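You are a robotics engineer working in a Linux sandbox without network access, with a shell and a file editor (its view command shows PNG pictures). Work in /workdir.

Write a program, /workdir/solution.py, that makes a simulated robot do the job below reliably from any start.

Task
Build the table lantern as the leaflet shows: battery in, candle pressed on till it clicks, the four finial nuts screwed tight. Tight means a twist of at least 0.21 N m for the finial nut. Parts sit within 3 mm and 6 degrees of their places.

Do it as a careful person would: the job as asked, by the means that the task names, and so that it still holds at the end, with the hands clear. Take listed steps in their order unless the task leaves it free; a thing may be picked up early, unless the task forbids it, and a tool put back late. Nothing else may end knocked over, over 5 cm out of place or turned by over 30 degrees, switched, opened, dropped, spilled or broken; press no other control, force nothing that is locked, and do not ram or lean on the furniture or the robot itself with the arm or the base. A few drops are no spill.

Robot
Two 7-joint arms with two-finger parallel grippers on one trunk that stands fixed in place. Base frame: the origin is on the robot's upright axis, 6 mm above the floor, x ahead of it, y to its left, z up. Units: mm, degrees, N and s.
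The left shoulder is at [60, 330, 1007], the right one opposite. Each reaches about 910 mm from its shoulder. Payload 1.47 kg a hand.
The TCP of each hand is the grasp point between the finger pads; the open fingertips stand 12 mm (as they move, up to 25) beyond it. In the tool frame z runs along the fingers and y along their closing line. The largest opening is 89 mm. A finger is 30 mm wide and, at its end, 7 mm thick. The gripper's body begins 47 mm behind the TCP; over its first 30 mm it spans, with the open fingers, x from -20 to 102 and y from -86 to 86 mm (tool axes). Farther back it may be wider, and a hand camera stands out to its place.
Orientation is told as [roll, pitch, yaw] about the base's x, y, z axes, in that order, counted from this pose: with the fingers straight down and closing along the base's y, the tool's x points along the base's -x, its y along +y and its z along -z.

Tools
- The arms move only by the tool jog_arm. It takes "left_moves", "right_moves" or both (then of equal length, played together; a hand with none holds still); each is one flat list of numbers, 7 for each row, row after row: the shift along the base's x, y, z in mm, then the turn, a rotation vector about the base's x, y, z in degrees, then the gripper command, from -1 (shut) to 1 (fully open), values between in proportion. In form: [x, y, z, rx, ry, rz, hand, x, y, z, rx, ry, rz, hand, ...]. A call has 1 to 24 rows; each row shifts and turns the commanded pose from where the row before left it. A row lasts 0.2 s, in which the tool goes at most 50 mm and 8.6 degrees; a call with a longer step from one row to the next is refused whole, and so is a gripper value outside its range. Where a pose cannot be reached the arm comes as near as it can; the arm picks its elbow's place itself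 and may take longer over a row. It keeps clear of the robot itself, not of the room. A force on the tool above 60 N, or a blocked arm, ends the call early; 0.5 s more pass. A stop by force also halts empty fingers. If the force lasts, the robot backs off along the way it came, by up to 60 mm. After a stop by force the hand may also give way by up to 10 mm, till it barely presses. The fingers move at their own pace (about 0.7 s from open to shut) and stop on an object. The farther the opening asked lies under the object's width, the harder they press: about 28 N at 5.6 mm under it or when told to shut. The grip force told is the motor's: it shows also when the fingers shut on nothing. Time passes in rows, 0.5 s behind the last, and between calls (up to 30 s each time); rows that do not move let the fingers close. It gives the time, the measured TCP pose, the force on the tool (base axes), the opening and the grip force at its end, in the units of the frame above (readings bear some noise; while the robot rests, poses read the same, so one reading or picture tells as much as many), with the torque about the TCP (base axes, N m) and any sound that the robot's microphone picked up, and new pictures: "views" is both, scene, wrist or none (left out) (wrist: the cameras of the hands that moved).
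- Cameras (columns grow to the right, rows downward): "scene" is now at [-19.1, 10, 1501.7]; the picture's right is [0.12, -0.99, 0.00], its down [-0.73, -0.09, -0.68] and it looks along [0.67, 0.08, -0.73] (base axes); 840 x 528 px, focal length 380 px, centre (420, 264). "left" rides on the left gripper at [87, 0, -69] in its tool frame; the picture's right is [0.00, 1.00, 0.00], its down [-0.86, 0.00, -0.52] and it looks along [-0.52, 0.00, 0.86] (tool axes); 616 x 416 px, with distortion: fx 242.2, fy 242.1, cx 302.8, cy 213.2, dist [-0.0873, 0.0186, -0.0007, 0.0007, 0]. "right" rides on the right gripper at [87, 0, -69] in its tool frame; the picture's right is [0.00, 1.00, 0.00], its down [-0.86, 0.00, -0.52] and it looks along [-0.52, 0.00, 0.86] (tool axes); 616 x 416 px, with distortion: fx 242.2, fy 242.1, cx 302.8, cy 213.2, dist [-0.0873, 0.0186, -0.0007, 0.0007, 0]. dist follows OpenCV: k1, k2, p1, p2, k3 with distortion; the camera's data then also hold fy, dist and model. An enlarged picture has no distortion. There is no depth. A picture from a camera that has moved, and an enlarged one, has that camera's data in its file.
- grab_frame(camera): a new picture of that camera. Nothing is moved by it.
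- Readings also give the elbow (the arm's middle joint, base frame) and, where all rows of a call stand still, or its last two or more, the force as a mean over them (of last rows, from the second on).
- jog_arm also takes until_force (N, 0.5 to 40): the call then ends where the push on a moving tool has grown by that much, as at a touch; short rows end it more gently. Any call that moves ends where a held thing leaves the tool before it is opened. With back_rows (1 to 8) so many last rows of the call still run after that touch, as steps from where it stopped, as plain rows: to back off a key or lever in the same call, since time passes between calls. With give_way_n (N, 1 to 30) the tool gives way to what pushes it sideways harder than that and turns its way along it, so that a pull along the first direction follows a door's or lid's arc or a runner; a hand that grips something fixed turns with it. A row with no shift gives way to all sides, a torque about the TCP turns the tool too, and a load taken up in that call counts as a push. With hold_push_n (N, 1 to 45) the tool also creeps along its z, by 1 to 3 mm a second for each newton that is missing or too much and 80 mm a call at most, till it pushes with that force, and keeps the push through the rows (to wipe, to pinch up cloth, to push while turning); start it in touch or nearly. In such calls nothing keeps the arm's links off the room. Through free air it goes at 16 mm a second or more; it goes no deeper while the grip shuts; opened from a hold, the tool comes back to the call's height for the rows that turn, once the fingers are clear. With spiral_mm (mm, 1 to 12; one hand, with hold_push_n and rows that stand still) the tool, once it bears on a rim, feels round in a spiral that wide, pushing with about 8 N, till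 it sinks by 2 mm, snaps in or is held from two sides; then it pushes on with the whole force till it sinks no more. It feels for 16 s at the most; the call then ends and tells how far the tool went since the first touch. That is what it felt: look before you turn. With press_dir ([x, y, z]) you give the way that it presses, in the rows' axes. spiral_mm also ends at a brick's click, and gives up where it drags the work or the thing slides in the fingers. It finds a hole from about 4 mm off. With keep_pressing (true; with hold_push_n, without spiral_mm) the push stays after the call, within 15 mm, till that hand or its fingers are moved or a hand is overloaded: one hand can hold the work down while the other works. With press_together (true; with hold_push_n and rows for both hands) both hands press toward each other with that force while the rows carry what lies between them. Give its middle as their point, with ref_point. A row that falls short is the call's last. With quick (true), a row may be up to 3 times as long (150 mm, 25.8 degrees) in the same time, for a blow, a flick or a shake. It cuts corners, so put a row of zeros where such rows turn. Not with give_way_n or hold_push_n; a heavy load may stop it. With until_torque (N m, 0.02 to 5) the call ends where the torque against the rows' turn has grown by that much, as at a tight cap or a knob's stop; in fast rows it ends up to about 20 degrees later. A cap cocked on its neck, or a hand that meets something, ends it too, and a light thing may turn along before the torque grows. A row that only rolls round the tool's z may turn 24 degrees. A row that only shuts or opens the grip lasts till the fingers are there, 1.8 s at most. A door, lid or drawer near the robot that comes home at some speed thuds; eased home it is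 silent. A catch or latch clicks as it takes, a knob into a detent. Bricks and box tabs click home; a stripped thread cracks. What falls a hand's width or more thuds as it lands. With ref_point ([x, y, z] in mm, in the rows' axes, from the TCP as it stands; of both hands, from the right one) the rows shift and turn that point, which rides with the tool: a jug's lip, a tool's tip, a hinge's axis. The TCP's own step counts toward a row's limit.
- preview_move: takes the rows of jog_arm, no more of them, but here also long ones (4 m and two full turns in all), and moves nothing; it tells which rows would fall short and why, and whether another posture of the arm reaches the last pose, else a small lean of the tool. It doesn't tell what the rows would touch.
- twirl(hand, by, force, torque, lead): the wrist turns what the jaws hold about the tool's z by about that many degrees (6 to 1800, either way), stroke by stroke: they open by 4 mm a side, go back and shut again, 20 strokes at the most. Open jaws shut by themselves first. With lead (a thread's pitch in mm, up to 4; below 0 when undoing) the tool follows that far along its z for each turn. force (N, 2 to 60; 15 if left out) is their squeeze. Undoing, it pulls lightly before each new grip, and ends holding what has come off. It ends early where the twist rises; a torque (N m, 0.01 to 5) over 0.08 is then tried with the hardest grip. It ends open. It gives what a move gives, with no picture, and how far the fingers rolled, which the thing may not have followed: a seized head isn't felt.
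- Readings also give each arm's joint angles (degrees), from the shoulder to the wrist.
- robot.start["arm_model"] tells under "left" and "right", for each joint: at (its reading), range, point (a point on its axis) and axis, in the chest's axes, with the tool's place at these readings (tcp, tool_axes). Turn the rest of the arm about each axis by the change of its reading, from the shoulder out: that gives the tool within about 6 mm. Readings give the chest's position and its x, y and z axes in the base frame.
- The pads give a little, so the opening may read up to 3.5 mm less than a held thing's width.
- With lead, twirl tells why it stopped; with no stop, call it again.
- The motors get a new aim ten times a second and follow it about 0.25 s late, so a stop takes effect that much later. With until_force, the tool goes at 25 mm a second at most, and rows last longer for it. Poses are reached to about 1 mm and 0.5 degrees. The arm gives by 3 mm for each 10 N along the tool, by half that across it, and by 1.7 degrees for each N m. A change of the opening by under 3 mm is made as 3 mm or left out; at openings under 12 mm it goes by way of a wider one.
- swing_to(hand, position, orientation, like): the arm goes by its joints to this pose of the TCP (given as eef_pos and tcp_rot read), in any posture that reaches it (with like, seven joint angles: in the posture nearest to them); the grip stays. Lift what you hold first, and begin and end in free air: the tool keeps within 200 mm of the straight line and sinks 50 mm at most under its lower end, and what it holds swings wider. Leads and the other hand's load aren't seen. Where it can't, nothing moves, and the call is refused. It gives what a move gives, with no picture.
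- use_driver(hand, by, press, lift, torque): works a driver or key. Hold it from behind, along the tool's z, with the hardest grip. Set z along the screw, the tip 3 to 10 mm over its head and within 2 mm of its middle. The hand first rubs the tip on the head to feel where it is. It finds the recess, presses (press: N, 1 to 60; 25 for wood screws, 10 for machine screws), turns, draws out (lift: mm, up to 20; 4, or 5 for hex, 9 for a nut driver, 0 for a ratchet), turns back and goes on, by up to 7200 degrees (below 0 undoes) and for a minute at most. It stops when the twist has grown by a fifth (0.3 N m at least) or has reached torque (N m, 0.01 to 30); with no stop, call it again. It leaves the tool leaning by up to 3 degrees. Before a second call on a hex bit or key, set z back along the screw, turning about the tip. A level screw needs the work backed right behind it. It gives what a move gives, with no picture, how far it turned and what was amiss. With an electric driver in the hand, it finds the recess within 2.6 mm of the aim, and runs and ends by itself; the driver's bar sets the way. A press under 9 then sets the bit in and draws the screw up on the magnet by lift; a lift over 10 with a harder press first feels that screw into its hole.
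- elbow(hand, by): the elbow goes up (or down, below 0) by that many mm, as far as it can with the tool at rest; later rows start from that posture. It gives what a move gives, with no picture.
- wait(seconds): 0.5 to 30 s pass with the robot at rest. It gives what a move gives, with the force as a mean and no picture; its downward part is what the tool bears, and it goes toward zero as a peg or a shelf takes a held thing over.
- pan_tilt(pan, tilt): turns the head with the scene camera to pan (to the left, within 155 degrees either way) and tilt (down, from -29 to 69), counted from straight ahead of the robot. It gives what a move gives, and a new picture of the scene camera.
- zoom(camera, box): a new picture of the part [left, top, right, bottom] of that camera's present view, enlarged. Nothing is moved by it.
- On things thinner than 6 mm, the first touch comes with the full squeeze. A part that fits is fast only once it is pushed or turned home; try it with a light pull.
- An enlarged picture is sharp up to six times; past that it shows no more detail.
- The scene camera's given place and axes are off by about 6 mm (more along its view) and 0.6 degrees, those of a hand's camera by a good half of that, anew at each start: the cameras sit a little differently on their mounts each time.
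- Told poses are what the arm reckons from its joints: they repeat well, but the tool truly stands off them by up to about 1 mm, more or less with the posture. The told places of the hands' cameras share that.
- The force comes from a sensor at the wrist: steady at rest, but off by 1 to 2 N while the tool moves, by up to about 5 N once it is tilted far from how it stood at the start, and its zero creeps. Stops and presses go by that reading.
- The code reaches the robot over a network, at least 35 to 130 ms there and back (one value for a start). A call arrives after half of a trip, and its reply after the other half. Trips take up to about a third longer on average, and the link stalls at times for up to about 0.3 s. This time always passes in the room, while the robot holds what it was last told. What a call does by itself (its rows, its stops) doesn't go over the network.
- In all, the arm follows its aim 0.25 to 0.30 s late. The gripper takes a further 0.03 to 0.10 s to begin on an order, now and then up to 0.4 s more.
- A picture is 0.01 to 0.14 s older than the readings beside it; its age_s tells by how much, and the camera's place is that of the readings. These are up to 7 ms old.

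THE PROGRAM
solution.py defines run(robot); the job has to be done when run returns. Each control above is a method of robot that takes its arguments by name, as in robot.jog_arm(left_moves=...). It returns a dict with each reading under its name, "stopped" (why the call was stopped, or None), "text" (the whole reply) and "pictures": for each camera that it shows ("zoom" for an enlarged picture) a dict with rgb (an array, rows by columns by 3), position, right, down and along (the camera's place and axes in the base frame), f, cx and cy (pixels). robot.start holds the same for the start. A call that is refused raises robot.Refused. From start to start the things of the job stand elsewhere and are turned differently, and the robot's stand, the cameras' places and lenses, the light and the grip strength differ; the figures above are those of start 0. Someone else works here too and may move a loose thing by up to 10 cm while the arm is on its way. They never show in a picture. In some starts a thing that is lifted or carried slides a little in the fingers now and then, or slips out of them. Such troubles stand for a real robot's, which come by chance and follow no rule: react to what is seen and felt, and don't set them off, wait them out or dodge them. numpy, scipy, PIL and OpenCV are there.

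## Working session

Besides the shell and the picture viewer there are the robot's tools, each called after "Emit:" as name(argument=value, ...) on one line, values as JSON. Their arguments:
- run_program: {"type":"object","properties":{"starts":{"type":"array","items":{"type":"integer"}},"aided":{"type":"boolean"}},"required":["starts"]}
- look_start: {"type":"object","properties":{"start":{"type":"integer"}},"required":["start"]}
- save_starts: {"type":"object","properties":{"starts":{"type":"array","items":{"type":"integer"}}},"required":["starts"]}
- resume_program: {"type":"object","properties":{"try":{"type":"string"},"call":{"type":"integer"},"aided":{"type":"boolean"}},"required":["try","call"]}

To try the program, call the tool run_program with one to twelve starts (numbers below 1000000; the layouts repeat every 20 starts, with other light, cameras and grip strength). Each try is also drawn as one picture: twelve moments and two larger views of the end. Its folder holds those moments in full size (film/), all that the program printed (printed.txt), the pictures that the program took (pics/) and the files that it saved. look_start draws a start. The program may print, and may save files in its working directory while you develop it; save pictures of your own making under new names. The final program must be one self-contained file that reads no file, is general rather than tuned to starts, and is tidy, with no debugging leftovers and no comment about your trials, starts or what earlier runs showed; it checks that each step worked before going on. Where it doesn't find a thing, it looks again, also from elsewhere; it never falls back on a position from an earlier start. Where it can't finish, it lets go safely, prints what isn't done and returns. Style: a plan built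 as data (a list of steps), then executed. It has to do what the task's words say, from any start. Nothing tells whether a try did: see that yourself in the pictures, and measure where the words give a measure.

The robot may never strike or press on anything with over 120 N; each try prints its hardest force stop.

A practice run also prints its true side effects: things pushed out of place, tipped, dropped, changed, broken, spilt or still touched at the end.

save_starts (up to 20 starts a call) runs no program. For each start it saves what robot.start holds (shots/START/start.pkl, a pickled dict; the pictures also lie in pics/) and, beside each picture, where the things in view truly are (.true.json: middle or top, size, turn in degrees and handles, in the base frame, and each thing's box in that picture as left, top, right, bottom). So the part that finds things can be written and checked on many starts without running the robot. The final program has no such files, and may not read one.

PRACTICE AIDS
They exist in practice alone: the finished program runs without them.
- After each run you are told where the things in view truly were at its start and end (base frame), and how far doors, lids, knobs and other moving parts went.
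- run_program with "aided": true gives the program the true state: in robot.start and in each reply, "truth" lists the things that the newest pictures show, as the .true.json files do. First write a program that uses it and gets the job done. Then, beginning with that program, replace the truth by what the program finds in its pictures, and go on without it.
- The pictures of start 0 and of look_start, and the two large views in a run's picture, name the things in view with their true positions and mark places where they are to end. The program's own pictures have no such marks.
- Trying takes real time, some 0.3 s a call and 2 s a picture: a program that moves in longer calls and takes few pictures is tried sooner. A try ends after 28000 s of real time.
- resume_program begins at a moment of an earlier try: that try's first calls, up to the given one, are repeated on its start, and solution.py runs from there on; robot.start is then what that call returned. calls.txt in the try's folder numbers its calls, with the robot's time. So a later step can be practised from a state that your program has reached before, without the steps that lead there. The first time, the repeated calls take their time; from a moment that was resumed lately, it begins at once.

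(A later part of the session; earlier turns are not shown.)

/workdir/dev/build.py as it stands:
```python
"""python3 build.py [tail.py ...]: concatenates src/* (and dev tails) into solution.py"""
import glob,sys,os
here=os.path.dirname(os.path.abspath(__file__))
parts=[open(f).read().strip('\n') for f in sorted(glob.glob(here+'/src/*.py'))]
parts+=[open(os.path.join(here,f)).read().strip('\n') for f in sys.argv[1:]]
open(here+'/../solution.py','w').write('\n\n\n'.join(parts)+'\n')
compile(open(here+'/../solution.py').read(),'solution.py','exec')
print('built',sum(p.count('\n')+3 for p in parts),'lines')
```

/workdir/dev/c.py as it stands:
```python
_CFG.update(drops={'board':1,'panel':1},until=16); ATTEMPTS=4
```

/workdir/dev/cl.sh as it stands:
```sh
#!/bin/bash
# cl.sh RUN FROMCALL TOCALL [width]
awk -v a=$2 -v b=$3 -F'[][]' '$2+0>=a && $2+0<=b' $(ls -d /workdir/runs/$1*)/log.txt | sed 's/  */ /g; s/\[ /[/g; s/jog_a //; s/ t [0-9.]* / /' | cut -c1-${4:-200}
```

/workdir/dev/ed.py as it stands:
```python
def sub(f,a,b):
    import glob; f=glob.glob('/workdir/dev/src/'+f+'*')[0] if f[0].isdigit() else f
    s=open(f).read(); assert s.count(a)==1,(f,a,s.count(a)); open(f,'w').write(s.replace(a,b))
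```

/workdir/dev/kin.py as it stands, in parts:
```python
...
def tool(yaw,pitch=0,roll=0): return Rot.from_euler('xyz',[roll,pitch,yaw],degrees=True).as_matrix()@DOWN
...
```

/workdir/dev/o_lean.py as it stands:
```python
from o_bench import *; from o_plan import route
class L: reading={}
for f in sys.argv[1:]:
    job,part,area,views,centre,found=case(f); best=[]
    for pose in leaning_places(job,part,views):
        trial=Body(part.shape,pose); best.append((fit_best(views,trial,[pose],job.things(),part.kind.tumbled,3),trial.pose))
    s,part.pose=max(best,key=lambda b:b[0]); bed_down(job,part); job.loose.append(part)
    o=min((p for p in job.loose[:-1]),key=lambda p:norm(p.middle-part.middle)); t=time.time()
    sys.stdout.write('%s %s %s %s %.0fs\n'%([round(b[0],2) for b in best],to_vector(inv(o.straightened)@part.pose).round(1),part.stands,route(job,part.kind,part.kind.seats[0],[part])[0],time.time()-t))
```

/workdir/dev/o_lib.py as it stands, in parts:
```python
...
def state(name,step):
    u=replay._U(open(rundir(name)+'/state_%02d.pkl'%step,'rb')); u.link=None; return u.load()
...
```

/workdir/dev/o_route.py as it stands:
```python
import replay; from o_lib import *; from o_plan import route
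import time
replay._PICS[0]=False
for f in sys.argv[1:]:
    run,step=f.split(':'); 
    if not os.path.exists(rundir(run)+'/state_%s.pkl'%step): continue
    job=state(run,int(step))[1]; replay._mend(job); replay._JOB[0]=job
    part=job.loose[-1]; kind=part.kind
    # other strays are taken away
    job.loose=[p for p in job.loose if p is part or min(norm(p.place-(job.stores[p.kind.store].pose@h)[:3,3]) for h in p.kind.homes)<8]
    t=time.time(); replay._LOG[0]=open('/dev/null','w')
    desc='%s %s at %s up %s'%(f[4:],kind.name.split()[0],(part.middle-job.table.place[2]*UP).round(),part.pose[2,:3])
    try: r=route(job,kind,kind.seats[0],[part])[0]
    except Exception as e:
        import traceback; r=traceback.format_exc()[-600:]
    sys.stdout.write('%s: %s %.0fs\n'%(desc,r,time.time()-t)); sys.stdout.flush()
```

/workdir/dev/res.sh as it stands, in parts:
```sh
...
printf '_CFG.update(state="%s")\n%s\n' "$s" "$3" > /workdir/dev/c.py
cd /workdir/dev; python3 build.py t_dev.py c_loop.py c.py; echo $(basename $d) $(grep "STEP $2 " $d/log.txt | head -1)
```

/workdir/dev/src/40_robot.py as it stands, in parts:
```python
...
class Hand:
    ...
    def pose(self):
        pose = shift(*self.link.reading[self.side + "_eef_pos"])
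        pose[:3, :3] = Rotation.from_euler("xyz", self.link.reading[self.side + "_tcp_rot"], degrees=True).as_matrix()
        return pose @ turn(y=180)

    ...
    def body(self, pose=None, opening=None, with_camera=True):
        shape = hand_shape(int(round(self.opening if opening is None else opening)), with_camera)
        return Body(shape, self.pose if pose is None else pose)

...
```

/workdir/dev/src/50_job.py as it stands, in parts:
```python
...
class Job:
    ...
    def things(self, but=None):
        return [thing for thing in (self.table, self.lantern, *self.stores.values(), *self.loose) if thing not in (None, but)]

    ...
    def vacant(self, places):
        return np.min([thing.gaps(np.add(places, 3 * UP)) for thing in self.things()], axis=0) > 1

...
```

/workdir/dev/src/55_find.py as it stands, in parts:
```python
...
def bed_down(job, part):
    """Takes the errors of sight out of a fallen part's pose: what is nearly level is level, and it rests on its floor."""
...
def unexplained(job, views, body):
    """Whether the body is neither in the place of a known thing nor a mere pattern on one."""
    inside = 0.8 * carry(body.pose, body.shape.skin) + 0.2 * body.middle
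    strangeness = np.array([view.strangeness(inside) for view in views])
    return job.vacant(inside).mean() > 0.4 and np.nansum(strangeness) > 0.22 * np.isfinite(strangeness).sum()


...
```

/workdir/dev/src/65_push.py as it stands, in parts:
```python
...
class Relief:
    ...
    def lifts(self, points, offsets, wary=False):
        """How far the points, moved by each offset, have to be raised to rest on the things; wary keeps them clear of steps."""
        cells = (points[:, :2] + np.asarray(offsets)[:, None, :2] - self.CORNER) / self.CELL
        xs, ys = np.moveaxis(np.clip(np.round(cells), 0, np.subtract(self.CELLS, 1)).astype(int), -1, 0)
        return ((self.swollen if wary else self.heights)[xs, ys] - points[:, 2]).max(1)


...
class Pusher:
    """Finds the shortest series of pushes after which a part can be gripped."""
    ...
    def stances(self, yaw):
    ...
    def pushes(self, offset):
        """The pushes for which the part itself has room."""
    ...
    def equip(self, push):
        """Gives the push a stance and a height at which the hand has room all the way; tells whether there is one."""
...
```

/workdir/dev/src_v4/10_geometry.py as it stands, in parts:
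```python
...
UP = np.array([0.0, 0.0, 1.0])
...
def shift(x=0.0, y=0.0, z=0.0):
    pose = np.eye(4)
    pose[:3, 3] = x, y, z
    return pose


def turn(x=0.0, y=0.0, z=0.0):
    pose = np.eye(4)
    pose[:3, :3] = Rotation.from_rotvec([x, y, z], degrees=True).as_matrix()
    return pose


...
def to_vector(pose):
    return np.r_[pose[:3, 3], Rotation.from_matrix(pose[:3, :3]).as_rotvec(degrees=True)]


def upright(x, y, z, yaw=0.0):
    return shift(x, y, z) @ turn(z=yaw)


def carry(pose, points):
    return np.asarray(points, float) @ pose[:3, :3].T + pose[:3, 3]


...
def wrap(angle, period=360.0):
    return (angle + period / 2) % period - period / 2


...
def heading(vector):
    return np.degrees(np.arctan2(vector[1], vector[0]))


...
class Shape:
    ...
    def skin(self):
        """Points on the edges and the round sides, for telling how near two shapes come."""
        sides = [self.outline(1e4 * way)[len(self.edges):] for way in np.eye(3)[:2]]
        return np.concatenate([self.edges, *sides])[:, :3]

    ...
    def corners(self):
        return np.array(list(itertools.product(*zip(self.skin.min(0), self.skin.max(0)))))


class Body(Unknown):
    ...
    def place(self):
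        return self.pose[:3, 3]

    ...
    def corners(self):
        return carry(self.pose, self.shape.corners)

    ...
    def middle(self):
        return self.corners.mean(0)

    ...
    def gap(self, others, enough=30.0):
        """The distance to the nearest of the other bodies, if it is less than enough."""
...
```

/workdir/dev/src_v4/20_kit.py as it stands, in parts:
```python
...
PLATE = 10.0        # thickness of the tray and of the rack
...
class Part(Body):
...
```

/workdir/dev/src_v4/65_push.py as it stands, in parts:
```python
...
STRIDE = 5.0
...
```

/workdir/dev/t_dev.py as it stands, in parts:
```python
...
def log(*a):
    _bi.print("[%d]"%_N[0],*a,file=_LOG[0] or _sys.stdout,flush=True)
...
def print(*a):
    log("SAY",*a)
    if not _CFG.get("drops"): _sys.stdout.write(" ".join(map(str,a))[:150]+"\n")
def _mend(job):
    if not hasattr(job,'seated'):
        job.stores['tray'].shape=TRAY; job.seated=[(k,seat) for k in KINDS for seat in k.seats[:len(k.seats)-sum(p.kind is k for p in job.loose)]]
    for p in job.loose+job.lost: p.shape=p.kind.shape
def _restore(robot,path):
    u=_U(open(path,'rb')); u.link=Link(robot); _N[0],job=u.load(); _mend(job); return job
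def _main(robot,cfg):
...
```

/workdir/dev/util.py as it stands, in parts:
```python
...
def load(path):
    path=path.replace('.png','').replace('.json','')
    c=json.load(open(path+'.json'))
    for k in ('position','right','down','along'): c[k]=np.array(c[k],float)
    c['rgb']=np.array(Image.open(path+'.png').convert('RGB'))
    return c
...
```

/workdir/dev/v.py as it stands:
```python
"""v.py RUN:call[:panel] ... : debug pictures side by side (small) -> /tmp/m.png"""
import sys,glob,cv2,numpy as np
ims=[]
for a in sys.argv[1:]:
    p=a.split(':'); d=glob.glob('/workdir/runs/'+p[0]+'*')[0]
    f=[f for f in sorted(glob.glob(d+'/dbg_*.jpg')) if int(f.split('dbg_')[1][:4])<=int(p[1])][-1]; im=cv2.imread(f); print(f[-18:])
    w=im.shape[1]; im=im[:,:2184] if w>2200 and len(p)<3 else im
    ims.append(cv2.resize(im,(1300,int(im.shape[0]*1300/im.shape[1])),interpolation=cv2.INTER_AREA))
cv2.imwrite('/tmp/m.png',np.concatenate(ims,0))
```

```bash
cd /workdir/dev; python3 - <<'EOF'
s=open('t_dev.py').read()
s=s.replace("    for p in job.loose+job.lost: p.shape=p.kind.shape\n","    for p in job.loose+job.lost: p.shape=p.kind.shape\n    if not hasattr(job,'origins'): job.origins={n:s.place for n,s in job.stores.items()}\n")
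open('t_dev.py','w').write(s)
s=open('o_lean.py').read()
s=s.replace("part.kind.tumbled,3),trial.pose))","part.kind.tumbled,3)*(1 if unexplained(job,views,trial) else -1),trial.pose))")
s=s.replace("best=[]\n","best=[]\n    if 'start8' in f:\n        for p in job.loose: p.pose=shift(-2.5,0,0)@p.pose\n")
open('o_lean.py','w').write(s)
EOF
python3 build.py t_dev.py; export OMP_NUM_THREADS=1; ls /tmp/cases/055_start8_1411.pkl /tmp/cases/055_start9_2416.pkl | xargs -P2 -n1 python3 o_lean.py 2>&1 | tail -20 | cut -c1-250; echo 055_start8:32 055_start8:34 055_start8:37 055_start9:32 055_start9:34 | xargs -P2 -n1 python3 o_route.py | cut -c1-300
```

```text
built 2470 lines
[np.float64(0.77), np.float64(0.61), np.float64(0.61)] [ 4.7 19.7  0.6 13.3 -0.2 -1.6] True FAIL 1s
[np.float64(0.73), np.float64(0.47), np.float64(-0.68)] [ 3.9 13.   0.5 10.3 -0.   0.3] True pushr0(15@267 h51 t0)r0 1s
start8:32 skirt at [ 677. -227.   19.] up [ 0.   -0.93  0.38]: pushr0(15@87 h13 t20)rear36r44(0@-3 h21 t0)r0>(653,-230)r0f13 5s
start8:34 skirt at [ 735. -213.   21.] up [-0.   -0.99  0.11]: pushr0(15@98 h22 t0)r90x[tilt 7 roll 73]>(521,-228 lying)r0[tilt 90 roll 35]>(609,-227)r0f13 6s
start8:37 lattice at [673. -37.  19.] up [0.36 0.93 0.  ]: pushr0(15@278 h18 t0)pushr0(15@45 h29 t15)rear99r0(82@266 h2 t20)r0 8s
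start9:32 skirt at [ 611. -109.    8.] up [-0.04 -0.99  0.15]: pushr0(15@4 h2 t0)r90x[tilt 9 roll 151]>(522,-143 lying)r0[tilt 90 roll 24]>(584,-204)r0f13 7s
start9:34 skirt at [ 809. -158.    4.] up [-0.01  1.   -0.04]: pushr0(30@137 h2 t28)rear36r0(22@192 h1 t28)r0t3f13 5s
```

```bash
cd /workdir/dev; cat >> o_lean.py <<'EOF'
    part.pose=max(best,key=lambda b:b[0])[1]; bed_down(job,part); P=Pusher(job,part); z=job.table.place[2]
    for p in P.pushes(np.zeros(3)):
        ok=P.equip(p); sys.stdout.write('  %.0f %s %s %d '%(p.yaw,p.length,ok,len(P.stances(p.yaw)))+(str(to_vector(inv(o.straightened)@shift(z=p.height)@p.stance.tool@shift(z=24)).round(0))+' sole %.0f brim %.0f'%(p.stance.sole-z,p.stance.brim-z) if ok else '')+'\n')
EOF
export OMP_NUM_THREADS=1; ls /tmp/cases/055_start8_1411.pkl /tmp/cases/055_start9_2416.pkl | xargs -P2 -n1 python3 o_lean.py 2>&1 | tail -20 | cut -c1-250
```

```text
[np.float64(0.77), np.float64(0.61), np.float64(0.61)] [ 4.7 19.7  0.6 13.3 -0.2 -1.6] True FAIL 1s
[np.float64(0.73), np.float64(0.47), np.float64(-0.68)] [ 3.9 13.   0.5 10.3 -0.   0.3] True pushr0(15@267 h51 t0)r0 1s
  267 60 True 195 [161.  -4.  16.  -0. 172. -54.] sole 25 brim 92
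  267 30 True 195 [ 108.    5.   41.  128. -127.    0.] sole 11 brim 106
  267 15 True 195 [ 108.    5.   41.  128. -127.    0.] sole 11 brim 106
```

```bash
cd /workdir/dev; python3 - <<'EOF'
from ed import sub
sub('65','''            self.yaws = [heading(part.pose[:3, 1]) + angle for angle in (-90, 90)]
''','''            self.yaws = [heading(part.pose[:3, 1]) + angle for angle in (-90, 90)]
            self.skin, self.below = (points[points[:, 2] < points[:, 2].min() + 26] for points in (self.skin, self.below))
''')
sub('65','''    """Finds the shortest series of pushes after which a part can be gripped."""''','''    """Finds the shortest series of pushes after which a part can be gripped. A steep board is pushed lengthwise at its foot."""''')
EOF
python3 build.py t_dev.py; export OMP_NUM_THREADS=1; ls /tmp/cases/055_start8_1411.pkl /tmp/cases/055_start9_2416.pkl | xargs -P2 -n1 python3 o_lean.py 2>&1 | tail -20 | cut -c1-250
```

```text
built 2471 lines
[np.float64(0.77), np.float64(0.61), np.float64(0.61)] [ 4.7 19.7  0.6 13.3 -0.2 -1.6] True pushr0(15@-70 h16 t35)r15>(507,-382)r5 2s
  -70 90.0 False 38 
  -70 60 False 38 
  -70 30 True 38 [  60.   22.   27. -109. -106.   33.] sole 10 brim 33
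  -70 15 True 38 [ 70.  13.  11. 145.  -2.  -1.] sole 11 brim 19
[np.float64(0.73), np.float64(0.47), np.float64(-0.68)] [ 3.9 13.   0.5 10.3 -0.   0.3] True FAIL 2s
  87 90.0 False 36 
  87 60 False 36 
  87 30 False 36 
  87 15 False 36 
  267 90.0 False 36 
  267 60 False 36 
  267 30 False 36 
  267 15 False 36 
```

```bash
cd /workdir/dev; python3 - <<'EOF'
from ed import sub
sub('65','''        frame = upright(*part.middle[:2], 0, yaw)
        xs''','''        frame = upright(*self.skin.mean(0)[:2], 0, yaw)
        xs''')
sub('65','(0, -8, 8, -15, 15)','(0, -10, 10, -14, 14)')
sub('60','''    if not all(map(hand.reaches, (tool, top, near))) or hand.body(tool, way.gape).gap(things, 2) < 1.2:
        return None
''','''    if not all(map(hand.reaches, (tool, top, near))) or hand.body(tool, way.gape).gap(things, 2) < 1.2:
        return None
    if hand.body(tool, way.width).gap([part for part in job.loose if part is not way.part], 2) < 2:
        return None
''')
EOF
python3 build.py t_dev.py; export OMP_NUM_THREADS=1; ls /tmp/cases/055_start8_1411.pkl /tmp/cases/055_start9_2416.pkl | xargs -P2 -n1 python3 o_lean.py 2>&1 | tail -20 | cut -c1-250
```

```text
built 2473 lines
[np.float64(0.77), np.float64(0.61), np.float64(0.61)] [ 4.7 19.7  0.6 13.3 -0.2 -1.6] True pushr0(15@-70 h19 t28)r15>(507,-382)r5 2s
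  -70 90.0 False 36 
  -70 60 False 36 
  -70 30 True 36 [  61.   27.   24.  106. -109.  -34.] sole 10 brim 31
  -70 15 True 36 [  70.   14.   16.   -2. -157.   28.] sole 10 brim 31
[np.float64(0.73), np.float64(0.47), np.float64(-0.68)] [ 3.9 13.   0.5 10.3 -0.   0.3] True pushr0(15@267 h23 t35)r15>(601,-351)r0 2s
  87 90.0 False 27 
  87 60 False 27 
  87 30 False 27 
  87 15 False 27 
  267 90.0 False 27 
  267 60 False 27 
  267 30 True 27 [  59.   26.   15.  108. -107.  -34.] sole 11 brim 23
  267 15 True 27 [  59.   22.   17.  108. -107.  -34.] sole 11 brim 32
```

```bash
cd /workdir/dev; cat res.sh res2.sh; sed -n 98,150p t_dev.py; grep -h -E "STEP (9|13|3[0-9]) " /workdir/runs/055_start[89]/log.txt | cut -c1-40 | tr '\n' ' '
```

```text
#!/bin/bash
# res.sh RUN STEP [extra python]: builds solution.py to resume at that step's saved state; prints try and call
d=$(ls -d /workdir/runs/$1*); s=$(printf '%s/state_%02d.pkl' $d $2)
printf '_CFG.update(state="%s")\n%s\n' "$s" "$3" > /workdir/dev/c.py
cd /workdir/dev; python3 build.py t_dev.py c_loop.py c.py; echo $(basename $d) $(grep "STEP $2 " $d/log.txt | head -1)
#!/bin/bash
# res2.sh RUN STATE [extra python]: resumes a drop test after its hunt
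d=$(ls -d /workdir/runs/$1*); s=$(printf '%s/state_%02d.pkl' $d $2); l=$(grep "STEP $2 " $d/log.txt | head -1); f=${l##* }
printf '_CFG.update(state="%s",first=%d,until=%d,stray=1,once=1,pre=lambda job:(job.lose(job.loose[-1]),take_stock(job)))\n%s\n' "$s" $f $((f+1)) "$3" > /workdir/dev/c.py
cd /workdir/dev; python3 build.py t_dev.py c_loop.py c.py; echo $(basename $d) $l
    u=_U(open(path,'rb')); u.link=Link(robot); _N[0],job=u.load(); _mend(job); return job
def _main(robot,cfg):
    global _T0
    _T0=_time.time(); first=0
    if cfg.get('state'): job=_restore(robot,cfg['state']); first=cfg.get('first') or int(cfg['state'][-6:-4])
    else: job=Job(robot)
    _JOB[0]=job
    if cfg.get('pre'): cfg['pre'](job)
    execute(job,[s for i,s in enumerate(PLAN) if first<=i<cfg.get('until',99) and i not in cfg.get('skip',())])
    if cfg.get('post'): cfg['post'](job)
    log('END t',job.link.reading['t'],'cpu %.0f'%_time.process_time(),'real %.0f'%(_time.time()-_T0))
def run(robot):
    cv2.setNumThreads(1); _LOG[0]=open('log.txt','w'); _pk.dump({k:v for k,v in _CFG.items() if not callable(v)},open('cfg.pkl','wb'))
    try: _main(_Rec(robot),_CFG)
    except Exception: log(_tb.format_exc()); _sys.stdout.write(_tb.format_exc()[-500:])
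[437] STEP 9 skirt board 1 t 593.5 cpu 7 [488] STEP 31 found, in step 9 [630] STEP 32 found, in step 10 [832] STEP 33 found, in step 11 [980] STEP 34 found, in step 12 [1368] STEP 13 lattice panel 1 t 1865.0  [1710] STEP 35 found, in step 14 [1759] STEP 36 found, in step 14 [1870] STEP 37 found, in step 15 [593] STEP 9 skirt board 1 t 843.1 cpu 9 [647] STEP 31 found, in step 9 [723] STEP 32 found, in step 10 [1019] STEP 33 found, in step 11 [1420] STEP 34 found, in step 12 [2154] STEP 13 lattice panel 1 t 3446.8  
```

```bash
cd /workdir/dev; echo "_CFG.update(drops={'board':1,'panel':1},until=17,skip=(3,4),share=(0.1,0.75)); ATTEMPTS=6" > c.py; python3 build.py t_dev.py c_loop.py c.py; df -h /workdir | tail -1
```

```text
built 2517 lines
/dev/vda        252G   22G   60G  28% /
```

Emit:
run_program(starts=[10,11])

```text
start 10: the program ran to its end; ended at 5807 s after 2860 calls; force stops 0; side effects: lantern panel0 on the floor; lantern panel1 on the floor; lantern skirt2 on the floor; lantern panel2 on the floor; picture: runs/056_start10/film.png
truly, at the start (base frame, mm): lantern base middle [759.0, 40.0, 830.0], turned -74.0 degrees; lantern battery middle [791.0, 360.0, 757.0], turned -91.0 degrees; grooved post middle [636.0, 316.0, 816.0], turned -91.0 degrees; skirt board middle [618.0, -159.0, 764.0], turned -106.0 degrees; lattice panel middle [585.0, -278.0, 796.0], turned -106.0 degrees; grooved post middle [635.0, 251.0, 816.0], turned -91.0 degrees; skirt board middle [666.0, -172.0, 764.0], turned -106.0 degrees; lattice panel middle [633.0, -292.0, 796.0], turned -106.0 degrees; grooved post middle [571.0, 317.0, 816.0], turned -91.0 degrees; skirt board middle [715.0, -186.0, 764.0], turned -106.0 degrees; lattice panel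 middle [681.0, -305.0, 796.0], turned -106.0 degrees; grooved post middle [570.0, 252.0, 816.0], turned -91.0 degrees; skirt board middle [763.0, -199.0, 764.0], turned -106.0 degrees; lattice panel middle [730.0, -318.0, 796.0], turned -106.0 degrees; top frame middle [617.0, 425.0, 759.0], turned -91.0 degrees; lantern roof middle [767.0, 447.0, 768.0], turned -91.0 degrees
truly, at the end (base frame, mm): lantern base middle [576.0, 12.0, 830.0], turned -93.0 degrees; lantern battery middle [791.0, 360.0, 757.0], turned -91.0 degrees; grooved post middle [527.0, 66.0, 836.0], turned -83.0 degrees; skirt board middle [554.0, -89.0, 739.0], turned -4.0 degrees; lattice panel middle [649.0, -585.0, -1.0], turned -121.0 degrees; grooved post middle [522.0, -38.0, 832.0], turned -93.0 degrees; skirt board middle [525.0, 14.0, 784.0], turned -94.0 degrees; lattice panel middle [517.0, 45.0, 42.0], turned -164.0 degrees; grooved post middle [631.0, 61.0, 836.0], turned -93.0 degrees; skirt board middle [-244.0, -463.0, 14.0], turned -149.0 degrees; lattice panel middle [143.0, -380.0, -1.0], turned -4.0 degrees; grooved post middle [625.0, -43.0, 832.0], turned -93.0 degrees; skirt board middle [641.0, -87.0, 746.0], turned 178.0 degrees; lattice panel middle [525.0, 14.0, 852.0], turned -94.0 degrees; top frame middle [617.0, 425.0, 759.0], turned -91.0 degrees; lantern roof middle [767.0, 447.0, 768.0], turned -91.0 degrees

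start 11: the program ran to its end; ended at 6726 s after 3555 calls; force stops 0; side effects: lantern panel0 on the floor; lantern skirt1 on the floor; lantern panel1 on the floor; lantern panel2 on the floor; picture: runs/056_start11/film.png
truly, at the start (base frame, mm): lantern base middle [762.0, 49.0, 827.0], turned -87.0 degrees; lantern battery middle [767.0, 320.0, 753.0], turned -90.0 degrees; grooved post middle [612.0, 275.0, 813.0], turned -90.0 degrees; skirt board middle [592.0, -226.0, 761.0], turned -94.0 degrees; lattice panel middle [584.0, -350.0, 792.0], turned -94.0 degrees; grooved post middle [612.0, 210.0, 813.0], turned -90.0 degrees; skirt board middle [642.0, -229.0, 761.0], turned -94.0 degrees; lattice panel middle [634.0, -353.0, 792.0], turned -94.0 degrees; grooved post middle [547.0, 275.0, 813.0], turned -90.0 degrees; skirt board middle [692.0, -233.0, 761.0], turned -94.0 degrees; lattice panel middle [684.0, -356.0, 792.0], turned -94.0 degrees; grooved post middle [547.0, 210.0, 813.0], turned -90.0 degrees; skirt board middle [742.0, -236.0, 761.0], turned -94.0 degrees; lattice panel middle [734.0, -360.0, 792.0], turned -94.0 degrees; top frame middle [592.0, 383.0, 756.0], turned -90.0 degrees; lantern roof middle [742.0, 407.0, 765.0], turned -90.0 degrees
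truly, at the end (base frame, mm): lantern base middle [565.0, 18.0, 827.0], turned -90.0 degrees; lantern battery middle [767.0, 320.0, 753.0], turned -90.0 degrees; grooved post middle [513.0, 71.0, 868.0], turned -61.0 degrees; skirt board middle [616.0, 19.0, 781.0], turned 90.0 degrees; lattice panel middle [413.0, -329.0, -5.0], turned -72.0 degrees; grooved post middle [513.0, -33.0, 829.0], turned -90.0 degrees; lattice panel middle [421.0, -202.0, -5.0], turned 118.0 degrees; grooved post middle [617.0, 70.0, 829.0], turned -93.0 degrees; skirt board middle [565.0, -33.0, 781.0], turned 180.0 degrees; lattice panel middle [526.0, 74.0, 38.0], turned 19.0 degrees; grooved post middle [617.0, -33.0, 829.0], turned -90.0 degrees; skirt board middle [513.0, 18.0, 781.0], turned 90.0 degrees; lattice panel middle [709.0, -439.0, 749.0], turned -94.0 degrees; top frame middle [592.0, 383.0, 756.0], turned -90.0 degrees; lantern roof middle [742.0, 407.0, 765.0], turned -90.0 degrees; electric candle middle [702.0, 320.0, 782.0], turned -90.0 degrees
```

```bash
cd /workdir/dev; for s in 10 11; do echo == $s; grep -h -E "INJECT|FOUND|RESULT|SAY|shove|\] way" /workdir/runs/056_start$s/log.txt | grep -v -E "direct|seated|slipped" | sed -E 's/([0-9]\.[0-9])[0-9]+/\1/g; s/  +/ /g; s/\[ /[/g; s/shove ([a-z])[a-z]+ ([0-9]+) \[[^]]*\]/shove \1\2/; s/(skirt|lattice) (board|panel)//g' | cut -c1-90 | uniq -f1 | head -75; done
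```

```text
== 10
[300] INJECT drop at row 14 of 24
[338] FOUND 1  [589.8 -86.3 10.4] up [0.1 0.9 0.1] 
[338] shove r0 -0.5 15 0.0 1.2
[381] FOUND 1  [602.5 -85.1 10.7] up [-0.0 0.8 0.4] 
[381] SAY  1: the  lies where it cannot be gripped
[416] FOUND 1  [602.4 -85.1 10.7] up [-0.0 0.8 0.4] 
[416] SAY  1: the  lies where it cannot be gripped
[451] FOUND 1  [602.6 -84.9 10.4] up [-0.0 0.9 0.4] 
[451] SAY  1: the  lies where it cannot be gripped
[486] FOUND 1  [602.4 -85.2 10.4] up [-0.0 0.9 0.4] 
[486] SAY  1: the  lies where it cannot be gripped
[521] FOUND 1  [602.5 -85.2 10.3] up [-0.0 0.9 0.4] 
[521] SAY  1: the  lies where it cannot be gripped
[521] RESULT 1  FAILED
[540] INJECT drop at row 12 of 19
[578] FOUND 2  [634. -87.8 11.8] up [-0.0 0.9 0.3] 
[578] SAY  2: the  lies where it cannot be gripped
[609] FOUND 2  [633.9 -87.5 11.9] up [-0.0 0.9 0.3] 
[609] SAY  2: the  lies where it cannot be gripped
[640] FOUND 2  [634.4 -87.3 15.2] up [-0.0 0.9 0.3] 
[640] shove r0 179.4 30 0.0 8.8
[682] FOUND 2  [582.8 -84.1 14.1] up [0.1 0.9 0.4 ] 
[682] SAY  2: the  lies where it cannot be gripped
[713] FOUND 2  [582.7 -83.7 17.4] up [-0.1 -0.9 0.1] 
[713] SAY  2: the  lies where it cannot be gripped
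[744] FOUND 2  [582.9 -84.5 12.3] up [-0.0 -0.8 0.4] 
[744] shove r0 178.0 15 0.0 15.4
[786] FOUND 2  [566.9 -84.2 16.2] up [-0.0 -0.9 0.3] 
[786] shove r0 178.0 15 0.0 15.6
[824] FOUND 2  [550.4 -86.2 8.9] up [-0.1 -0.9 0.0] 
[824] SAY  2: the  lies where it cannot be gripped
[824] RESULT 2  FAILED
[844] INJECT drop at row 12 of 18
[878] FOUND 3  [649. -91. 17.] up [-0.2 0.9 0.2] 
[878] shove r0 -0.5 15 0.0 21.5
[917] FOUND 3  [656.4 -86.7 15.7] up [-0.2 0.9 0.2 ] 
[917] shove r0 -0.5 15 0.0 18.2
[956] FOUND 3  [656.7 -86.7 15.7] up [-0.2 0.9 0.2 ] 
[959] shove l0 -0.5 15 0.0 18.2
[999] FOUND 3  [656.4 -86.9 15.7] up [-0.2 0.9 0.2 ] 
[1002] shove l0 -0.5 15 0.0 18.2
[1044] FOUND 3  [656.5 -86.7 15.7] up [-0.2 0.9 0.2 ] 
[1044] shove r0 -0.5 15 0.0 17.8
[1082] FOUND 3  [661.3 -85.2 15.3] up [-0.2 0.9 0.1] 
[1082] shove r0 -1.9 15 0.0 17.8
[1123] FOUND 3  [661.2 -85.2 15.2] up [-0.2 0.9 0.1] 
[1123] shove r0 43.0 15 0.0 21.4
[1161] FOUND 3  [668.1 -80.8 14.2] up [-0.2 0.9 0.1] 
[1161] shove r0 43.0 15 0.0 21.4
[1199] FOUND 3  [674.2 -77.6 13.8] up [0.2 -0.9 -0.0] 
[1199] way right [-52.6 -18. 11.6 -15.7 119.2 119.2] 
[1222] way right [40.1 0. 48.6 -0. -180. -0. ] 
[1230] SAY  3: the  is not where it was
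[1277] FOUND 3  [556. -97.5 10.2] up [0.0 -1. -0.0] 
[1277] shove r0 -0.5 15 0.0 5.7
[1320] FOUND 3  [556.2 -98.3 11.1] up [-0.0 1. -0. ] 
[1323] shove l0 -0.5 15 0.0 6.8
[1363] FOUND 3  [556.1 -98.3 11.1] up [-0.0 1. -0. ] 
[1363] shove r0 -0.5 15 0.0 6.8
[1402] FOUND 3  [556.1 -98.4 11.2] up [0.0 -1. -0. ] 
[1402] shove r0 -0.5 15 0.0 9.6
[1441] FOUND 3  [558.3 -98.2 11. ] up [0.0 -1. -0.0] 
[1444] shove l0 -0.5 15 0.0 7.1
[1484] FOUND 3  [558.3 -98. 11.1] up [-0.0 1. 0. ] 
[1484] shove r0 -0.5 15 0.0 7.1
[1529] FOUND 3  [558.5 -97.9 11.1] up [-0.0 1. 0. ] 
[1532] shove l0 -0.5 15 0.0 7.1
[1574] FOUND 3  [558.3 -98. 11.2] up [-0.0 1. -0. ] 
[1574] shove r0 -0.5 15 0.0 6.8
[1613] FOUND 3  [558.5 -98.1 11.1] up [0.0 -1. 0. ] 
[1613] shove r0 -0.5 15 0.0 6.7
[1670] FOUND 3  [558.4 -97.6 10.3] up [0.0 -1. -0.0] 
[1670] shove l0 -0.5 15 0.0 5.5
[1709] FOUND 3  [558.3 -98.1 11. ] up [0.0 -1. -0.0] 
[1709] SAY  3: the  lies where it cannot be gripped
== 11
[352] INJECT drop at row 8 of 13
[387] FOUND 1  [604.9 -113.9 18. ] up [-0. -0. 1.] 
[402] RESULT 1  regained
[432] INJECT drop at row 8 of 20
[466] FOUND 2  [689.2 -44.9 2.5] up [-0. 1. 0.] 
[466] way right [37.0 -18. 23.0 -90. 0. 0. ] 
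[492] way right [37.8 0. 51.2 0. 165. 0. ] 
[510] SAY  2: swing_to was refused: it found no way there; nothing moved
[538] RESULT 2  FAILED
[541] SAY giving up: swing_to was refused: it found no way there; nothing moved
[561] INJECT drop at row 10 of 20
[595] FOUND 3  [685.4 -26.8 2.5] up [-0. 1. -0.] 
[598] shove l0 270.3 30 0.0 1.1
[637] FOUND 3  [686. -42.9 2.5] up [-0. -1. -0.] 
[637] shove r0 270.3 15 0.0 1.1
[676] FOUND 3  [687.5 -57.2 2.5] up [-0. 1. 0.] 
[676] way right [24.6 -18. 23.0 -90. 0. 0. ] 
[697] way right [40.1 0. 48.6 -0. -180. -0. ] 
[732] RESULT 3  regained
[768] INJECT drop at row 7 of 15
[803] FOUND 4  [579. -97.3 2.5] up [0. 1. 0.] 
[803] shove r0 0.3 30 0.0 1.1
[842] FOUND 4  [605.4 -94.8 2.5] up [0. 1. 0.] 
[842] shove r0 0.3 15 0.0 1.1
[881] FOUND 4  [659.1 -123.5 2.5] up [-0. 1. -0.] 
[881] way right [26.7 -18. 23.0 -0. -127.2 -127.2] 
[911] way right [40.1 0. 48.6 -0. -180. -0. ] 
[945] RESULT 4  regained
[980] INJECT drop at row 4 of 16
[1083] FOUND 5  [629.5 -250.7 238.8] up [-0.6 -0.7 0.3] 
[1090] SAY  1: the  is not where it was
[1199] FOUND 5  [630.2 -249.7 237.7] up [-0.3 0.7 0.6] 
[1206] SAY  1: the  is not where it was
[1322] FOUND 5  [630.2 -250.6 237.7] up [-0.3 0.7 0.6] 
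[1329] SAY  1: the  is not where it was
[1441] FOUND 5  [629.7 -249.3 237.9] up [-0.2 0.7 0.6] 
[1448] SAY  1: the  is not where it was
[1556] FOUND 5  [629. -250.8 239.1] up [-0.6 -0.7 0.3 ] 
[1563] SAY  1: the  is not where it was
[1563] RESULT 5  FAILED
[1582] INJECT drop at row 8 of 21
[1616] FOUND 6  [661.6 -101.3 2.5] up [0. 1. -0.] 
[1616] shove r0 0.0 30 0.0 1.1
[1655] FOUND 6  [686.8 -102. 2.5] up [0. 1. 0.] 
[1655] shove r0 266.2 41.1 91.0 1.1
[1694] FOUND 6  [703. -111.9 2.5] up [-0. -1. 0.] 
[1694] shove r44 266.2 26.3 91.0 1.1
[1733] FOUND 6  [699.7 -124.8 2.5] up [0. 1. -0.] 
[1733] shove r44 266.2 0 91.0 1.1
[1802] FOUND 6  [695.7 -171.2 47.8] up [1. -0.0 0. ] 
[1802] way right [29. 0. 102.6 -0. -165. -0. ] 
[1844] RESULT 6  regained
[1866] SAY  2: the  is not on its seat
[1898] FOUND 6  [557.5 70.5 80.5] up [-0.0 -0.0 1. ] 
[1912] RESULT 6  regained
[1921] SAY  2: the  met something on its way down
[1925] RESULT 6  regained
[1931] SAY  2: the  met something on its way down
[1935] SAY  2: there is no room to put the  down
[1939] RESULT 6  FAILED
[1939] SAY giving up: there is no room to put the  down
[1954] INJECT drop at row 3 of 24
[1993] FOUND 7  [698.9 -350.3 24.2] up [0. -1. 0.] 
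[1993] shove r0 270.0 90.0 0.0 21.6
[2036] FOUND 7  [685.9 -438.4 16.4] up [-0.2 -0.9 0.0] 
[2036] shove r44 86.4 0 91.0 1.1
[2092] FOUND 7  [684.8 -437.1 16.4] up [-0.3 -0.9 -0. ] 
[2092] shove r44 86.4 0 91.0 1.1
[2147] FOUND 7  [683.5 -436.3 16.6] up [-0.3 -0.9 0. ] 
[2147] shove r0 86.4 0 91.0 1.1
[2202] FOUND 7  [682.9 -436.6 16.5] up [-0.3 -0.9 0. ] 
[2202] shove r44 86.4 0 91.0 1.1
[2258] FOUND 7  [682.9 -436.9 16.5] up [-0.3 -0.9 0. ] 
[2258] shove r44 86.4 0 91.0 1.1
[2313] FOUND 7  [682.9 -436.9 16.5] up [-0.3 -0.9 0. ] 
```

```bash
cd /workdir/dev; cat > dl.sh <<'EOF'
#!/bin/bash
# dl.sh RUN FROMCALL : short story of a drop test
awk -v a=${2:-0} -F'[][]' '$2+0>=a' $(ls -d /workdir/runs/$1*)/log.txt | grep -h -E "INJECT|FOUND|RESULT|SAY|shove|\] way" | grep -v -E "direct|seated|slipped" | sed -E 's/([0-9]\.[0-9])[0-9]+/\1/g; s/\[ +/[/g; s/shove ([a-z])[a-z]+ ([0-9]+) \[[^]]*\]/shove \1\2/; s/(skirt|lattice) (board|panel)//g; s/  +/ /g' | cut -c1-90 | uniq -f1
EOF
chmod +x dl.sh; ./dl.sh 056_start10 1710 | grep -v shove | head -30; echo; ./dl.sh 056_start11 2400 | grep -v -E "shove|FOUND 7 \[68" | head -20; ./cl.sh 056_start11 492 512 330 | grep -v -E "best|track" | sed -E 's/F \[[^]]*\]//' | cut -c1-300
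```

```text
[1740] FOUND 3 [558.1 -98.1 10.9] up [-0.0 1. -0.0] 
[1740] SAY 3: the lies where it cannot be gripped
[1771] FOUND 3 [558.4 -97.9 11.1] up [-0.0 1. 0. ] 
[1809] FOUND 3 [558.3 -98. 11. ] up [-0.0 1. -0. ] 
[1809] SAY 3: the lies where it cannot be gripped
[1840] FOUND 3 [558.2 -98.1 10.9] up [-0.0 1. -0.0] 
[1840] SAY 3: the lies where it cannot be gripped
[1840] RESULT 3 FAILED
[1856] INJECT drop at row 11 of 24
[1890] FOUND 4 [526.5 -111. 6.4] up [-0.0 0.9 0.1] 
[1890] way right [26.3 -18. 33.3 -15.7 119.2 119.2] 
[1910] way right [37.8 0. 51.2 0. 165. 0. ] 
[1965] RESULT 4 regained
[1997] INJECT drop at row 7 of 14
[2205] SAY 1: the is nowhere to be found
[2205] RESULT 5 FAILED
[2222] INJECT drop at row 4 of 20
[2257] FOUND 6 [555.4 -368.8 14.1] up [0.2 -0.9 0. ] 
[2257] way right [61.3 0. 103.1 -0. -165. -0. ] 
[2307] RESULT 6 regained
[2334] SAY 2: the is not on its seat
[2366] FOUND 6 [571.8 63.5 80.4] up [0.0 0.0 1. ] 
[2377] RESULT 6 regained
[2408] SAY 2: the does not go in
[2413] RESULT 6 regained
[2439] SAY 2: the does not go in
[2444] SAY 2: there is no room to put the down
[2448] RESULT 6 FAILED
[2448] SAY giving up: there is no room to put the down
[2463] INJECT drop at row 8 of 19

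[2665] FOUND 7 [701.3 -444.3 15.3] up [-0.2 -0.9 -0. ] 
[2721] FOUND 7 [701.5 -434.6 17.2] up [-0.3 -0.9 0. ] 
[2777] FOUND 7 [699.9 -437.5 16.5] up [-0.3 -0.9 0. ] 
[2832] FOUND 7 [698. -437.7 16.5] up [-0.3 -0.9 0. ] 
[2892] FOUND 7 [697. -437.4 16.5] up [-0.3 -0.9 0. ] 
[2947] FOUND 7 [696.7 -437.4 16.5] up [-0.3 -0.9 0. ] 
[3003] FOUND 7 [696.6 -437.3 16.5] up [-0.3 -0.9 0. ] 
[3058] FOUND 7 [696.9 -437.2 16.5] up [-0.3 -0.9 0. ] 
[3105] FOUND 7 [696.7 -437.7 16.5] up [-0.3 -0.9 0. ] 
[3147] FOUND 7 [709.6 -445.3 15.3] up [-0.2 -0.9 0. ] 
[3203] FOUND 7 [709.5 -435. 17.2] up [-0.3 -0.9 0. ] 
[3258] FOUND 7 [708.6 -438.7 16.4] up [-0.3 -0.9 0. ] 
[3258] SAY 3: the cannot be gripped for its seat
[3258] RESULT 7 FAILED
[3262] way right [-67.8 -0. 83.0 166.3 0. 68.8] 
[3305] INJECT drop at row 11 of 24
[3551] SAY 4: the is nowhere to be found
[3551] RESULT 8 FAILED
[3555] SAY The lantern is built.
[492] . r 1 [0. 0. 0.] [544.9, -477.1, 757.2] [-0.4, -0.2, -41.9]  w 50.8 
[492] chose in 0 s
[492] way right [37.8 0. 51.21 0. 165. 0. ] 
[493] . r 1 [0. 0. 20.] [543.9, -477.3, 777.0] [-0.4, -0.2, -41.8]  w 50.8 
[494] . r 1 [0. 0. 0.] [544.2, -477.4, 777.2] [-0.4, -0.2, -41.8]  w 20.0 
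[495] . r 24 [-65.1 11.8 58.5] [479.0, -466.5, 836.0] [-9.2, 51.4, -159.1]  w 20.0 
[496] . r 16 [-47.4 8.6 42.6] [430.2, -458.1, 879.2] [-89.9, 0.1, 122.7]  w 20.0 
[501] . r 24 [2.7 2.6 -116.6] {'until_force': 5} [433.8, -455.2, 763.2] [-90.1, -0.3, 123.1]  w 20.0 
[502] . r 14 [33.6 21.8 -28.3] {'until_force': 5} [467.2, -434.2, 734.8] [-90.0, -0.2, 123.1]  w 20.0 
[503] . r 1 [0. 0. 0.] [467.1, -433.8, 735.0] [-90.0, -0.3, 123.1]  w 20.0 
[504] . r 2 [-0.2 -0.1 -0.5] [467.1, -433.9, 734.9] [-90.0, -0.2, 123.1]  w 20.0 
[505] . r 1 [0. 0. 0.] [467.4, -433.7, 734.7] [-90.2, -0.1, 123.1]  w 4.8 
[506] . r 3 [0. 0. 14.] [466.8, -433.6, 748.7] [-90.0, -0.2, 123.1]  w 4.8 
[507] . r 24 [106.1 212.7 167.9] [573.6, -222.0, 916.1] [-12.1, 4.7, 93.5]  w 4.8 
[508] . r 7 [22.3 44.8 -101.3] [590.3, -185.8, 916.5] [-2.7, 12.6, 87.7]  w 4.8 right hand out of reach, approached as far as the arm can: row 4 (row 4: joint 6 at its end (1 is at the shoulder); short by 11.0 mm and 4.0 degrees)
[509] . r 9 [-180.2 -244.2 180.5] [411.0, -429.7, 1097.5] [0.0, -33.4, 70.2]  w 4.8 
[510] REFUSED swing_to it found no way there; nothing moved
[510] SAY skirt board 2: swing_to was refused: it found no way there; nothing moved
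```

```bash
cd /workdir/dev; cat > /tmp/j.py <<'EOF'
import pickle,sys,numpy as np
f=open('/workdir/runs/056_start11/rec.pkl','rb')
for i in range(570):
    n,k,r=pickle.load(f)
    if i==0: print(r['arm_model']['right']['range'])
    if i in (492,495,496,506,507,508,509) or (i>509 and n=='swing_to') or i in(537,540,548,560): print(i,n,r.get('refused','')[:10],r.get('right_joint angles'),r.get('right_eef_pos'))
EOF
python3 /tmp/j.py; ./cl.sh 056_start11 528 542 200 | grep -v -E "best|track" | sed -E 's/F \[[^]]*\]//' | cut -c1-170; grep -c "REFUSED" /workdir/runs/*/log.txt | grep -v ":0"; grep -h -A1 INJECT /workdir/runs/056_start1[01]/log.txt | grep -A1 -E "^\[(1997|2463|980|3305)" | sed -E 's/  +/ /g' | cut -c1-130;  ./dl.sh 056_start10 2463 | head -12
```

```text
[[-175.0, 175.0], [-116.0, 118.0], [-175.0, 175.0], [-3.0, 181.0], [-175.0, 175.0], [-95.0, 178.0], [-175.0, 175.0]]
492 jog_arm  [-57.2, 34.9, 41.7, 118.1, -36.6, 40.5, -129.7] [544.9, -477.1, 757.2]
495 jog_arm  [-118.6, 45.6, 84.2, 151.1, 33.9, 8.3, -102.0] [479.0, -466.5, 836.0]
496 jog_arm  [-135.5, 61.7, 73.0, 152.7, 55.8, 37.5, -62.5] [430.2, -458.1, 879.2]
506 jog_arm  [-116.8, 81.8, 53.8, 138.8, 51.6, 30.4, -76.7] [466.8, -433.6, 748.7]
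507 jog_arm  [-20.4, 48.3, 65.7, 83.1, 123.3, -71.9, -42.8] [573.6, -222.0, 916.1]
508 jog_arm  [13.4, 67.7, 41.9, 27.1, 129.7, -96.0, -57.6] [590.3, -185.8, 916.5]
509 jog_arm  [-92.2, 45.8, 101.7, 90.1, 164.7, -83.2, -63.7] [411.0, -429.7, 1097.5]
510 swing_to it found n None None
517 swing_to it found n None None
524 swing_to it found n None None
531 swing_to it found n None None
537 jog_arm  [-93.4, 36.2, 91.8, 89.3, 175.3, -82.1, -74.4] [411.0, -430.0, 1098.6]
538 swing_to it found n None None
540 jog_arm  [-93.8, 42.4, 98.9, 90.7, 168.5, -82.1, -67.3] [409.3, -429.5, 1096.6]
541 swing_to it found n None None
543 swing_to it found n None None
548 swing_to  [-60.3, -20.4, 19.1, 118.4, 36.6, 94.8, 65.5] [409.4, -430.2, 1097.2]
560 jog_arm  [-15.4, 51.9, 36.1, 79.8, -32.9, 59.1, -59.2] [692.6, -221.9, 785.9]
567 swing_to  [-60.7, -20.5, 19.4, 118.4, 36.8, 94.6, 65.3] [410.4, -429.7, 1097.3]
[529] . r 14 [186.3 255.3 -281.3] [584.0, -191.0, 911.2] [-1.0, 12.1, 85.8]  w 4.8 right hand out of reach, approached as far as the arm can: row 11 (row 11: joint 6 at i
[530] . r 9 [-173.9 -239. 185.8] [409.5, -428.7, 1096.0] [0.2, -32.8, 70.0]  w 4.8 
[531] REFUSED swing_to it found no way there; nothing moved
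[531] SAY skirt board 2: swing_to was refused: it found no way there; nothing moved
[536] . r 14 [185.3 254.2 -281.3] [583.8, -188.8, 909.1] [-0.9, 12.4, 86.0]  w 4.8 right hand out of reach, approached as far as the arm can: row 11 (row 11: joint 6 at i
[537] . r 10 [-173.7 -241.2 187.9] [411.0, -430.0, 1098.6] [0.0, -32.8, 70.2]  w 4.8 
[538] REFUSED swing_to it found no way there; nothing moved
[538] SAY skirt board 2: swing_to was refused: it found no way there; nothing moved
[538] RESULT 2 skirt board FAILED
[539] . r 14 [184.2 253.8 -283.3] [585.3, -189.4, 910.6] [-1.0, 12.2, 86.1]  w 4.8 right hand out of reach, approached as far as the arm can: row 11 (row 11: joint 6 at i
[540] . r 9 [-175.2 -240.6 186.4] [409.3, -429.5, 1096.6] [-0.1, -33.3, 69.9]  w 4.8 
[541] REFUSED swing_to it found no way there; nothing moved
[541] SAY giving up: swing_to was refused: it found no way there; nothing moved
[542] . r 1 [0.8 -0.5 0.4] [409.9, -430.5, 1097.3] [0.2, -32.5, 69.9]  w 4.8 
/workdir/runs/022_start4/log.txt:1
/workdir/runs/022_start7/log.txt:1
/workdir/runs/022_start8/log.txt:1
/workdir/runs/032_start14/log.txt:2
/workdir/runs/056_start10/log.txt:1
/workdir/runs/056_start11/log.txt:7
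[1997] INJECT drop at row 7 of 14
[1998] . jog_a r 10 [ 21.9 157.1 183.2] t 3769.7 [608.7, -122.2, 1044.8] [1.1, 0.3, -97.5] F [1.5, 0.1, -0.7] w 12.7 heard: thud
--
[2463] INJECT drop at row 8 of 19
[2464] . jog_a r 11 [-47. 113.3 182. ] t 4803.6 [636.1, -192.5, 1044.7] [0.0, -0.2, -139.8] F [1.8, -0.3, -1.5] w 12.7 heard: thud
--
[980] INJECT drop at row 4 of 16
[981] . jog_a r 7 [ 5.7 66.4 182.2] t 1586.3 [590.2, -283.8, 1040.6] [0.5, -0.2, -91.7] F [0.5, -0.7, -0.2] w 12.7 heard: thud
--
[3305] INJECT drop at row 11 of 24
[3306] . jog_a r 14 [-11.1 64.5 277.8] t 6141.9 [566.2, -285.7, 1136.4] [-2.1, 1.5, 118.9] F [0.6, 1.5, 0.3] w 12.7 heard: thud
[2463] INJECT drop at row 8 of 19
[2501] FOUND 7 [672. -272.4 24.2] up [-0. 1. -0.] 
[2501] shove r0 222.1 90.0 0.0 21.7
[2544] FOUND 7 [607.6 -326.2 24.6] up [-0. 1. -0.] 
[2544] shove r44 179.4 80.0 0.0 22.1
[2738] SAY 3: the is nowhere to be found
[2738] RESULT 7 FAILED
[2754] INJECT drop at row 10 of 16
[2789] FOUND 8 [535. -169.1 8. ] up [0. 0.9 0.1 ] 
[2789] way right [61.3 0. 94.0 -0. -165. -0. ] 
[2805] SAY 4: swing_to was refused: it found no way there; nothing moved
[2836] RESULT 8 regained
```

```bash
cd /workdir/dev; python3 - <<'EOF'
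from ed import sub
sub('55','''    """Whether the body is neither in the place of a known thing nor a mere pattern on one."""''','''    """Whether the body rests on the known things, and is neither in the place of one nor a mere pattern on one."""''')
sub('55','''    return job.vacant(inside).mean() > 0.4 and np.nansum(strangeness) > 0.22 * np.isfinite(strangeness).sum()''',
'''    return (body.gap(job.things(), 8) < 8 and job.vacant(inside).mean() > 0.4
            and np.nansum(strangeness) > 0.22 * np.isfinite(strangeness).sum())''')
sub('65','if walls.max() < half + room + 2 * STRIDE and np.ptp(walls) < 0.5:','if half - 4 < walls.max() < half + room + 2 * STRIDE and np.ptp(walls) < 0.5:')
sub('65','''        for yaw in self.yaws:
            offsets =''','''        for yaw in self.yaws:
            if not offset.any() and sum(abs(wrap(yaw - tried)) < 20 for tried in self.part.balked) > 1:
                continue
            offsets =''')
sub('65','''    if norm(part.middle - before) < 6:
        hand.failures.append(tool)
''','''    if norm(part.middle - before) < 6:
        hand.failures.append(tool)
        part.balked += (push.yaw,)
    else:
        part.balked = ()
''')
sub('20','''class Part(Body):
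''','''class Part(Body):
    balked = ()     # directions in which it would not be pushed from where it is

''')
sub('65','''                    log("push to", end, cost, len(visited), push.side)
                    return first''','''                    log("push to", end, cost, len(visited), push.side)
                    if first.length > 30 and self.skin[:, 2].min() > job.table.place[2] + PLATE + 4:
                        first.length, first.side = 30, 0        # it may tip off the ribs, so it is looked at again soon
                    return first''')
EOF
cat > o_why.py <<'EOF'
import replay; from o_lib import *
replay._PICS[0]=False
run,step=sys.argv[1].split(':')
job=state(run,int(step))[1]; replay._mend(job); replay._JOB[0]=job
part=job.loose[-1]; z=job.table.place[2]
w=lambda *a: sys.stdout.write(' '.join(map(str,a))+'\n')
w('part',part.middle-z*UP,part.pose[2,:3],'low',part.corners[:,2].min()-z,'lantern',to_vector(job.lantern.pose).round(1),to_vector(job.stores['rack'].pose).round(0),'table',job.table.place.round())
P=Pusher(job,part)
for yaw in (0,180): w(yaw,P.relief.lifts(P.below,np.outer(np.arange(0,90,5),carry(turn(z=yaw),(1,0,0)))).round(1))
w([(round(p.yaw),int(p.length),int(p.side),P.equip(p),len(P.stances(p.yaw))) for p in P.pushes(np.zeros(3))])
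w([(round(y),[(round(s.sole-z),round(s.brim-z)) for s in P.stances(y)[:1]]) for y in P.yaws])
EOF
python3 build.py t_dev.py; export OMP_NUM_THREADS=1; python3 o_why.py 056_start10:10 | cut -c1-900;  echo 056_start10:10 056_start11:16 | xargs -P2 -n1 python3 o_route.py | cut -c1-300; python3 v.py 056_start10:521
```

```text
built 2483 lines
part [602.51 -85.22  10.29] [-0.01  0.9   0.43] low -0.014241791644735713 lantern [576.6   7.6 735.9   0.    0.   -1.9] [ 674. -239.  736.   -0.   -0.  -15.] table [489.  18. 736.]
0 [ 1.1  0.9  0.8  0.7  0.6  0.5  0.4  0.2  0.1 24.3 24.5 24.5 24.5 24.5 24.5 24.5 28.5 28.8]
180 [ 1.1  1.2  1.3  1.4  1.5  1.6  1.7  1.8  1.9 -0.1 -0.1 -0.1 -0.1 -0.1 -0.1 -0.1 -0.1 -0.1]
[(-1, 40, 0, True, 79), (-1, 30, 0, True, 79), (-1, 15, 0, True, 79), (179, 90, 0, False, 70), (179, 60, 0, False, 70), (179, 30, 0, False, 70), (179, 15, 0, False, 70), (-15, 25, 0, False, 71), (-15, 15, 0, False, 71), (-2, 90, 0, False, 79), (-2, 60, 0, False, 79), (-2, 30, 0, False, 79), (-2, 15, 0, False, 79), (178, 90, 0, False, 68), (178, 60, 0, False, 68), (178, 30, 0, False, 68), (178, 15, 0, False, 68)]
[(-1, [(0, 18)]), (89, [(16, 18)]), (179, [(0, 18)]), (269, [(0, 2)]), (-15, [(0, 15)]), (75, [(16, 18)]), (165, [(3, 18)]), (255, [(0, 2)]), (-2, [(0, 18)]), (43, [(16, 18)]), (88, [(16, 18)]), (133, [(16, 18)]), (178, [(0, 18)]), (223, [(0, 2)]), (268, [(0, 2)]), (313, [(0, 3)])]
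start10:10 skirt at [603. -85.  10.] up [-0.01  0.9   0.43]: FAIL 3s
start11:16 lattice at [ 709. -439.   16.] up [-0.31 -0.95  0.  ]: pushr0(30@270 h28 t0)rear91r44(0@86 h1 t0)r75[tilt 15 roll 5]>(684,-357 tilt 75 roll -86)r0 4s
/dbg_0521_best.jpg
```

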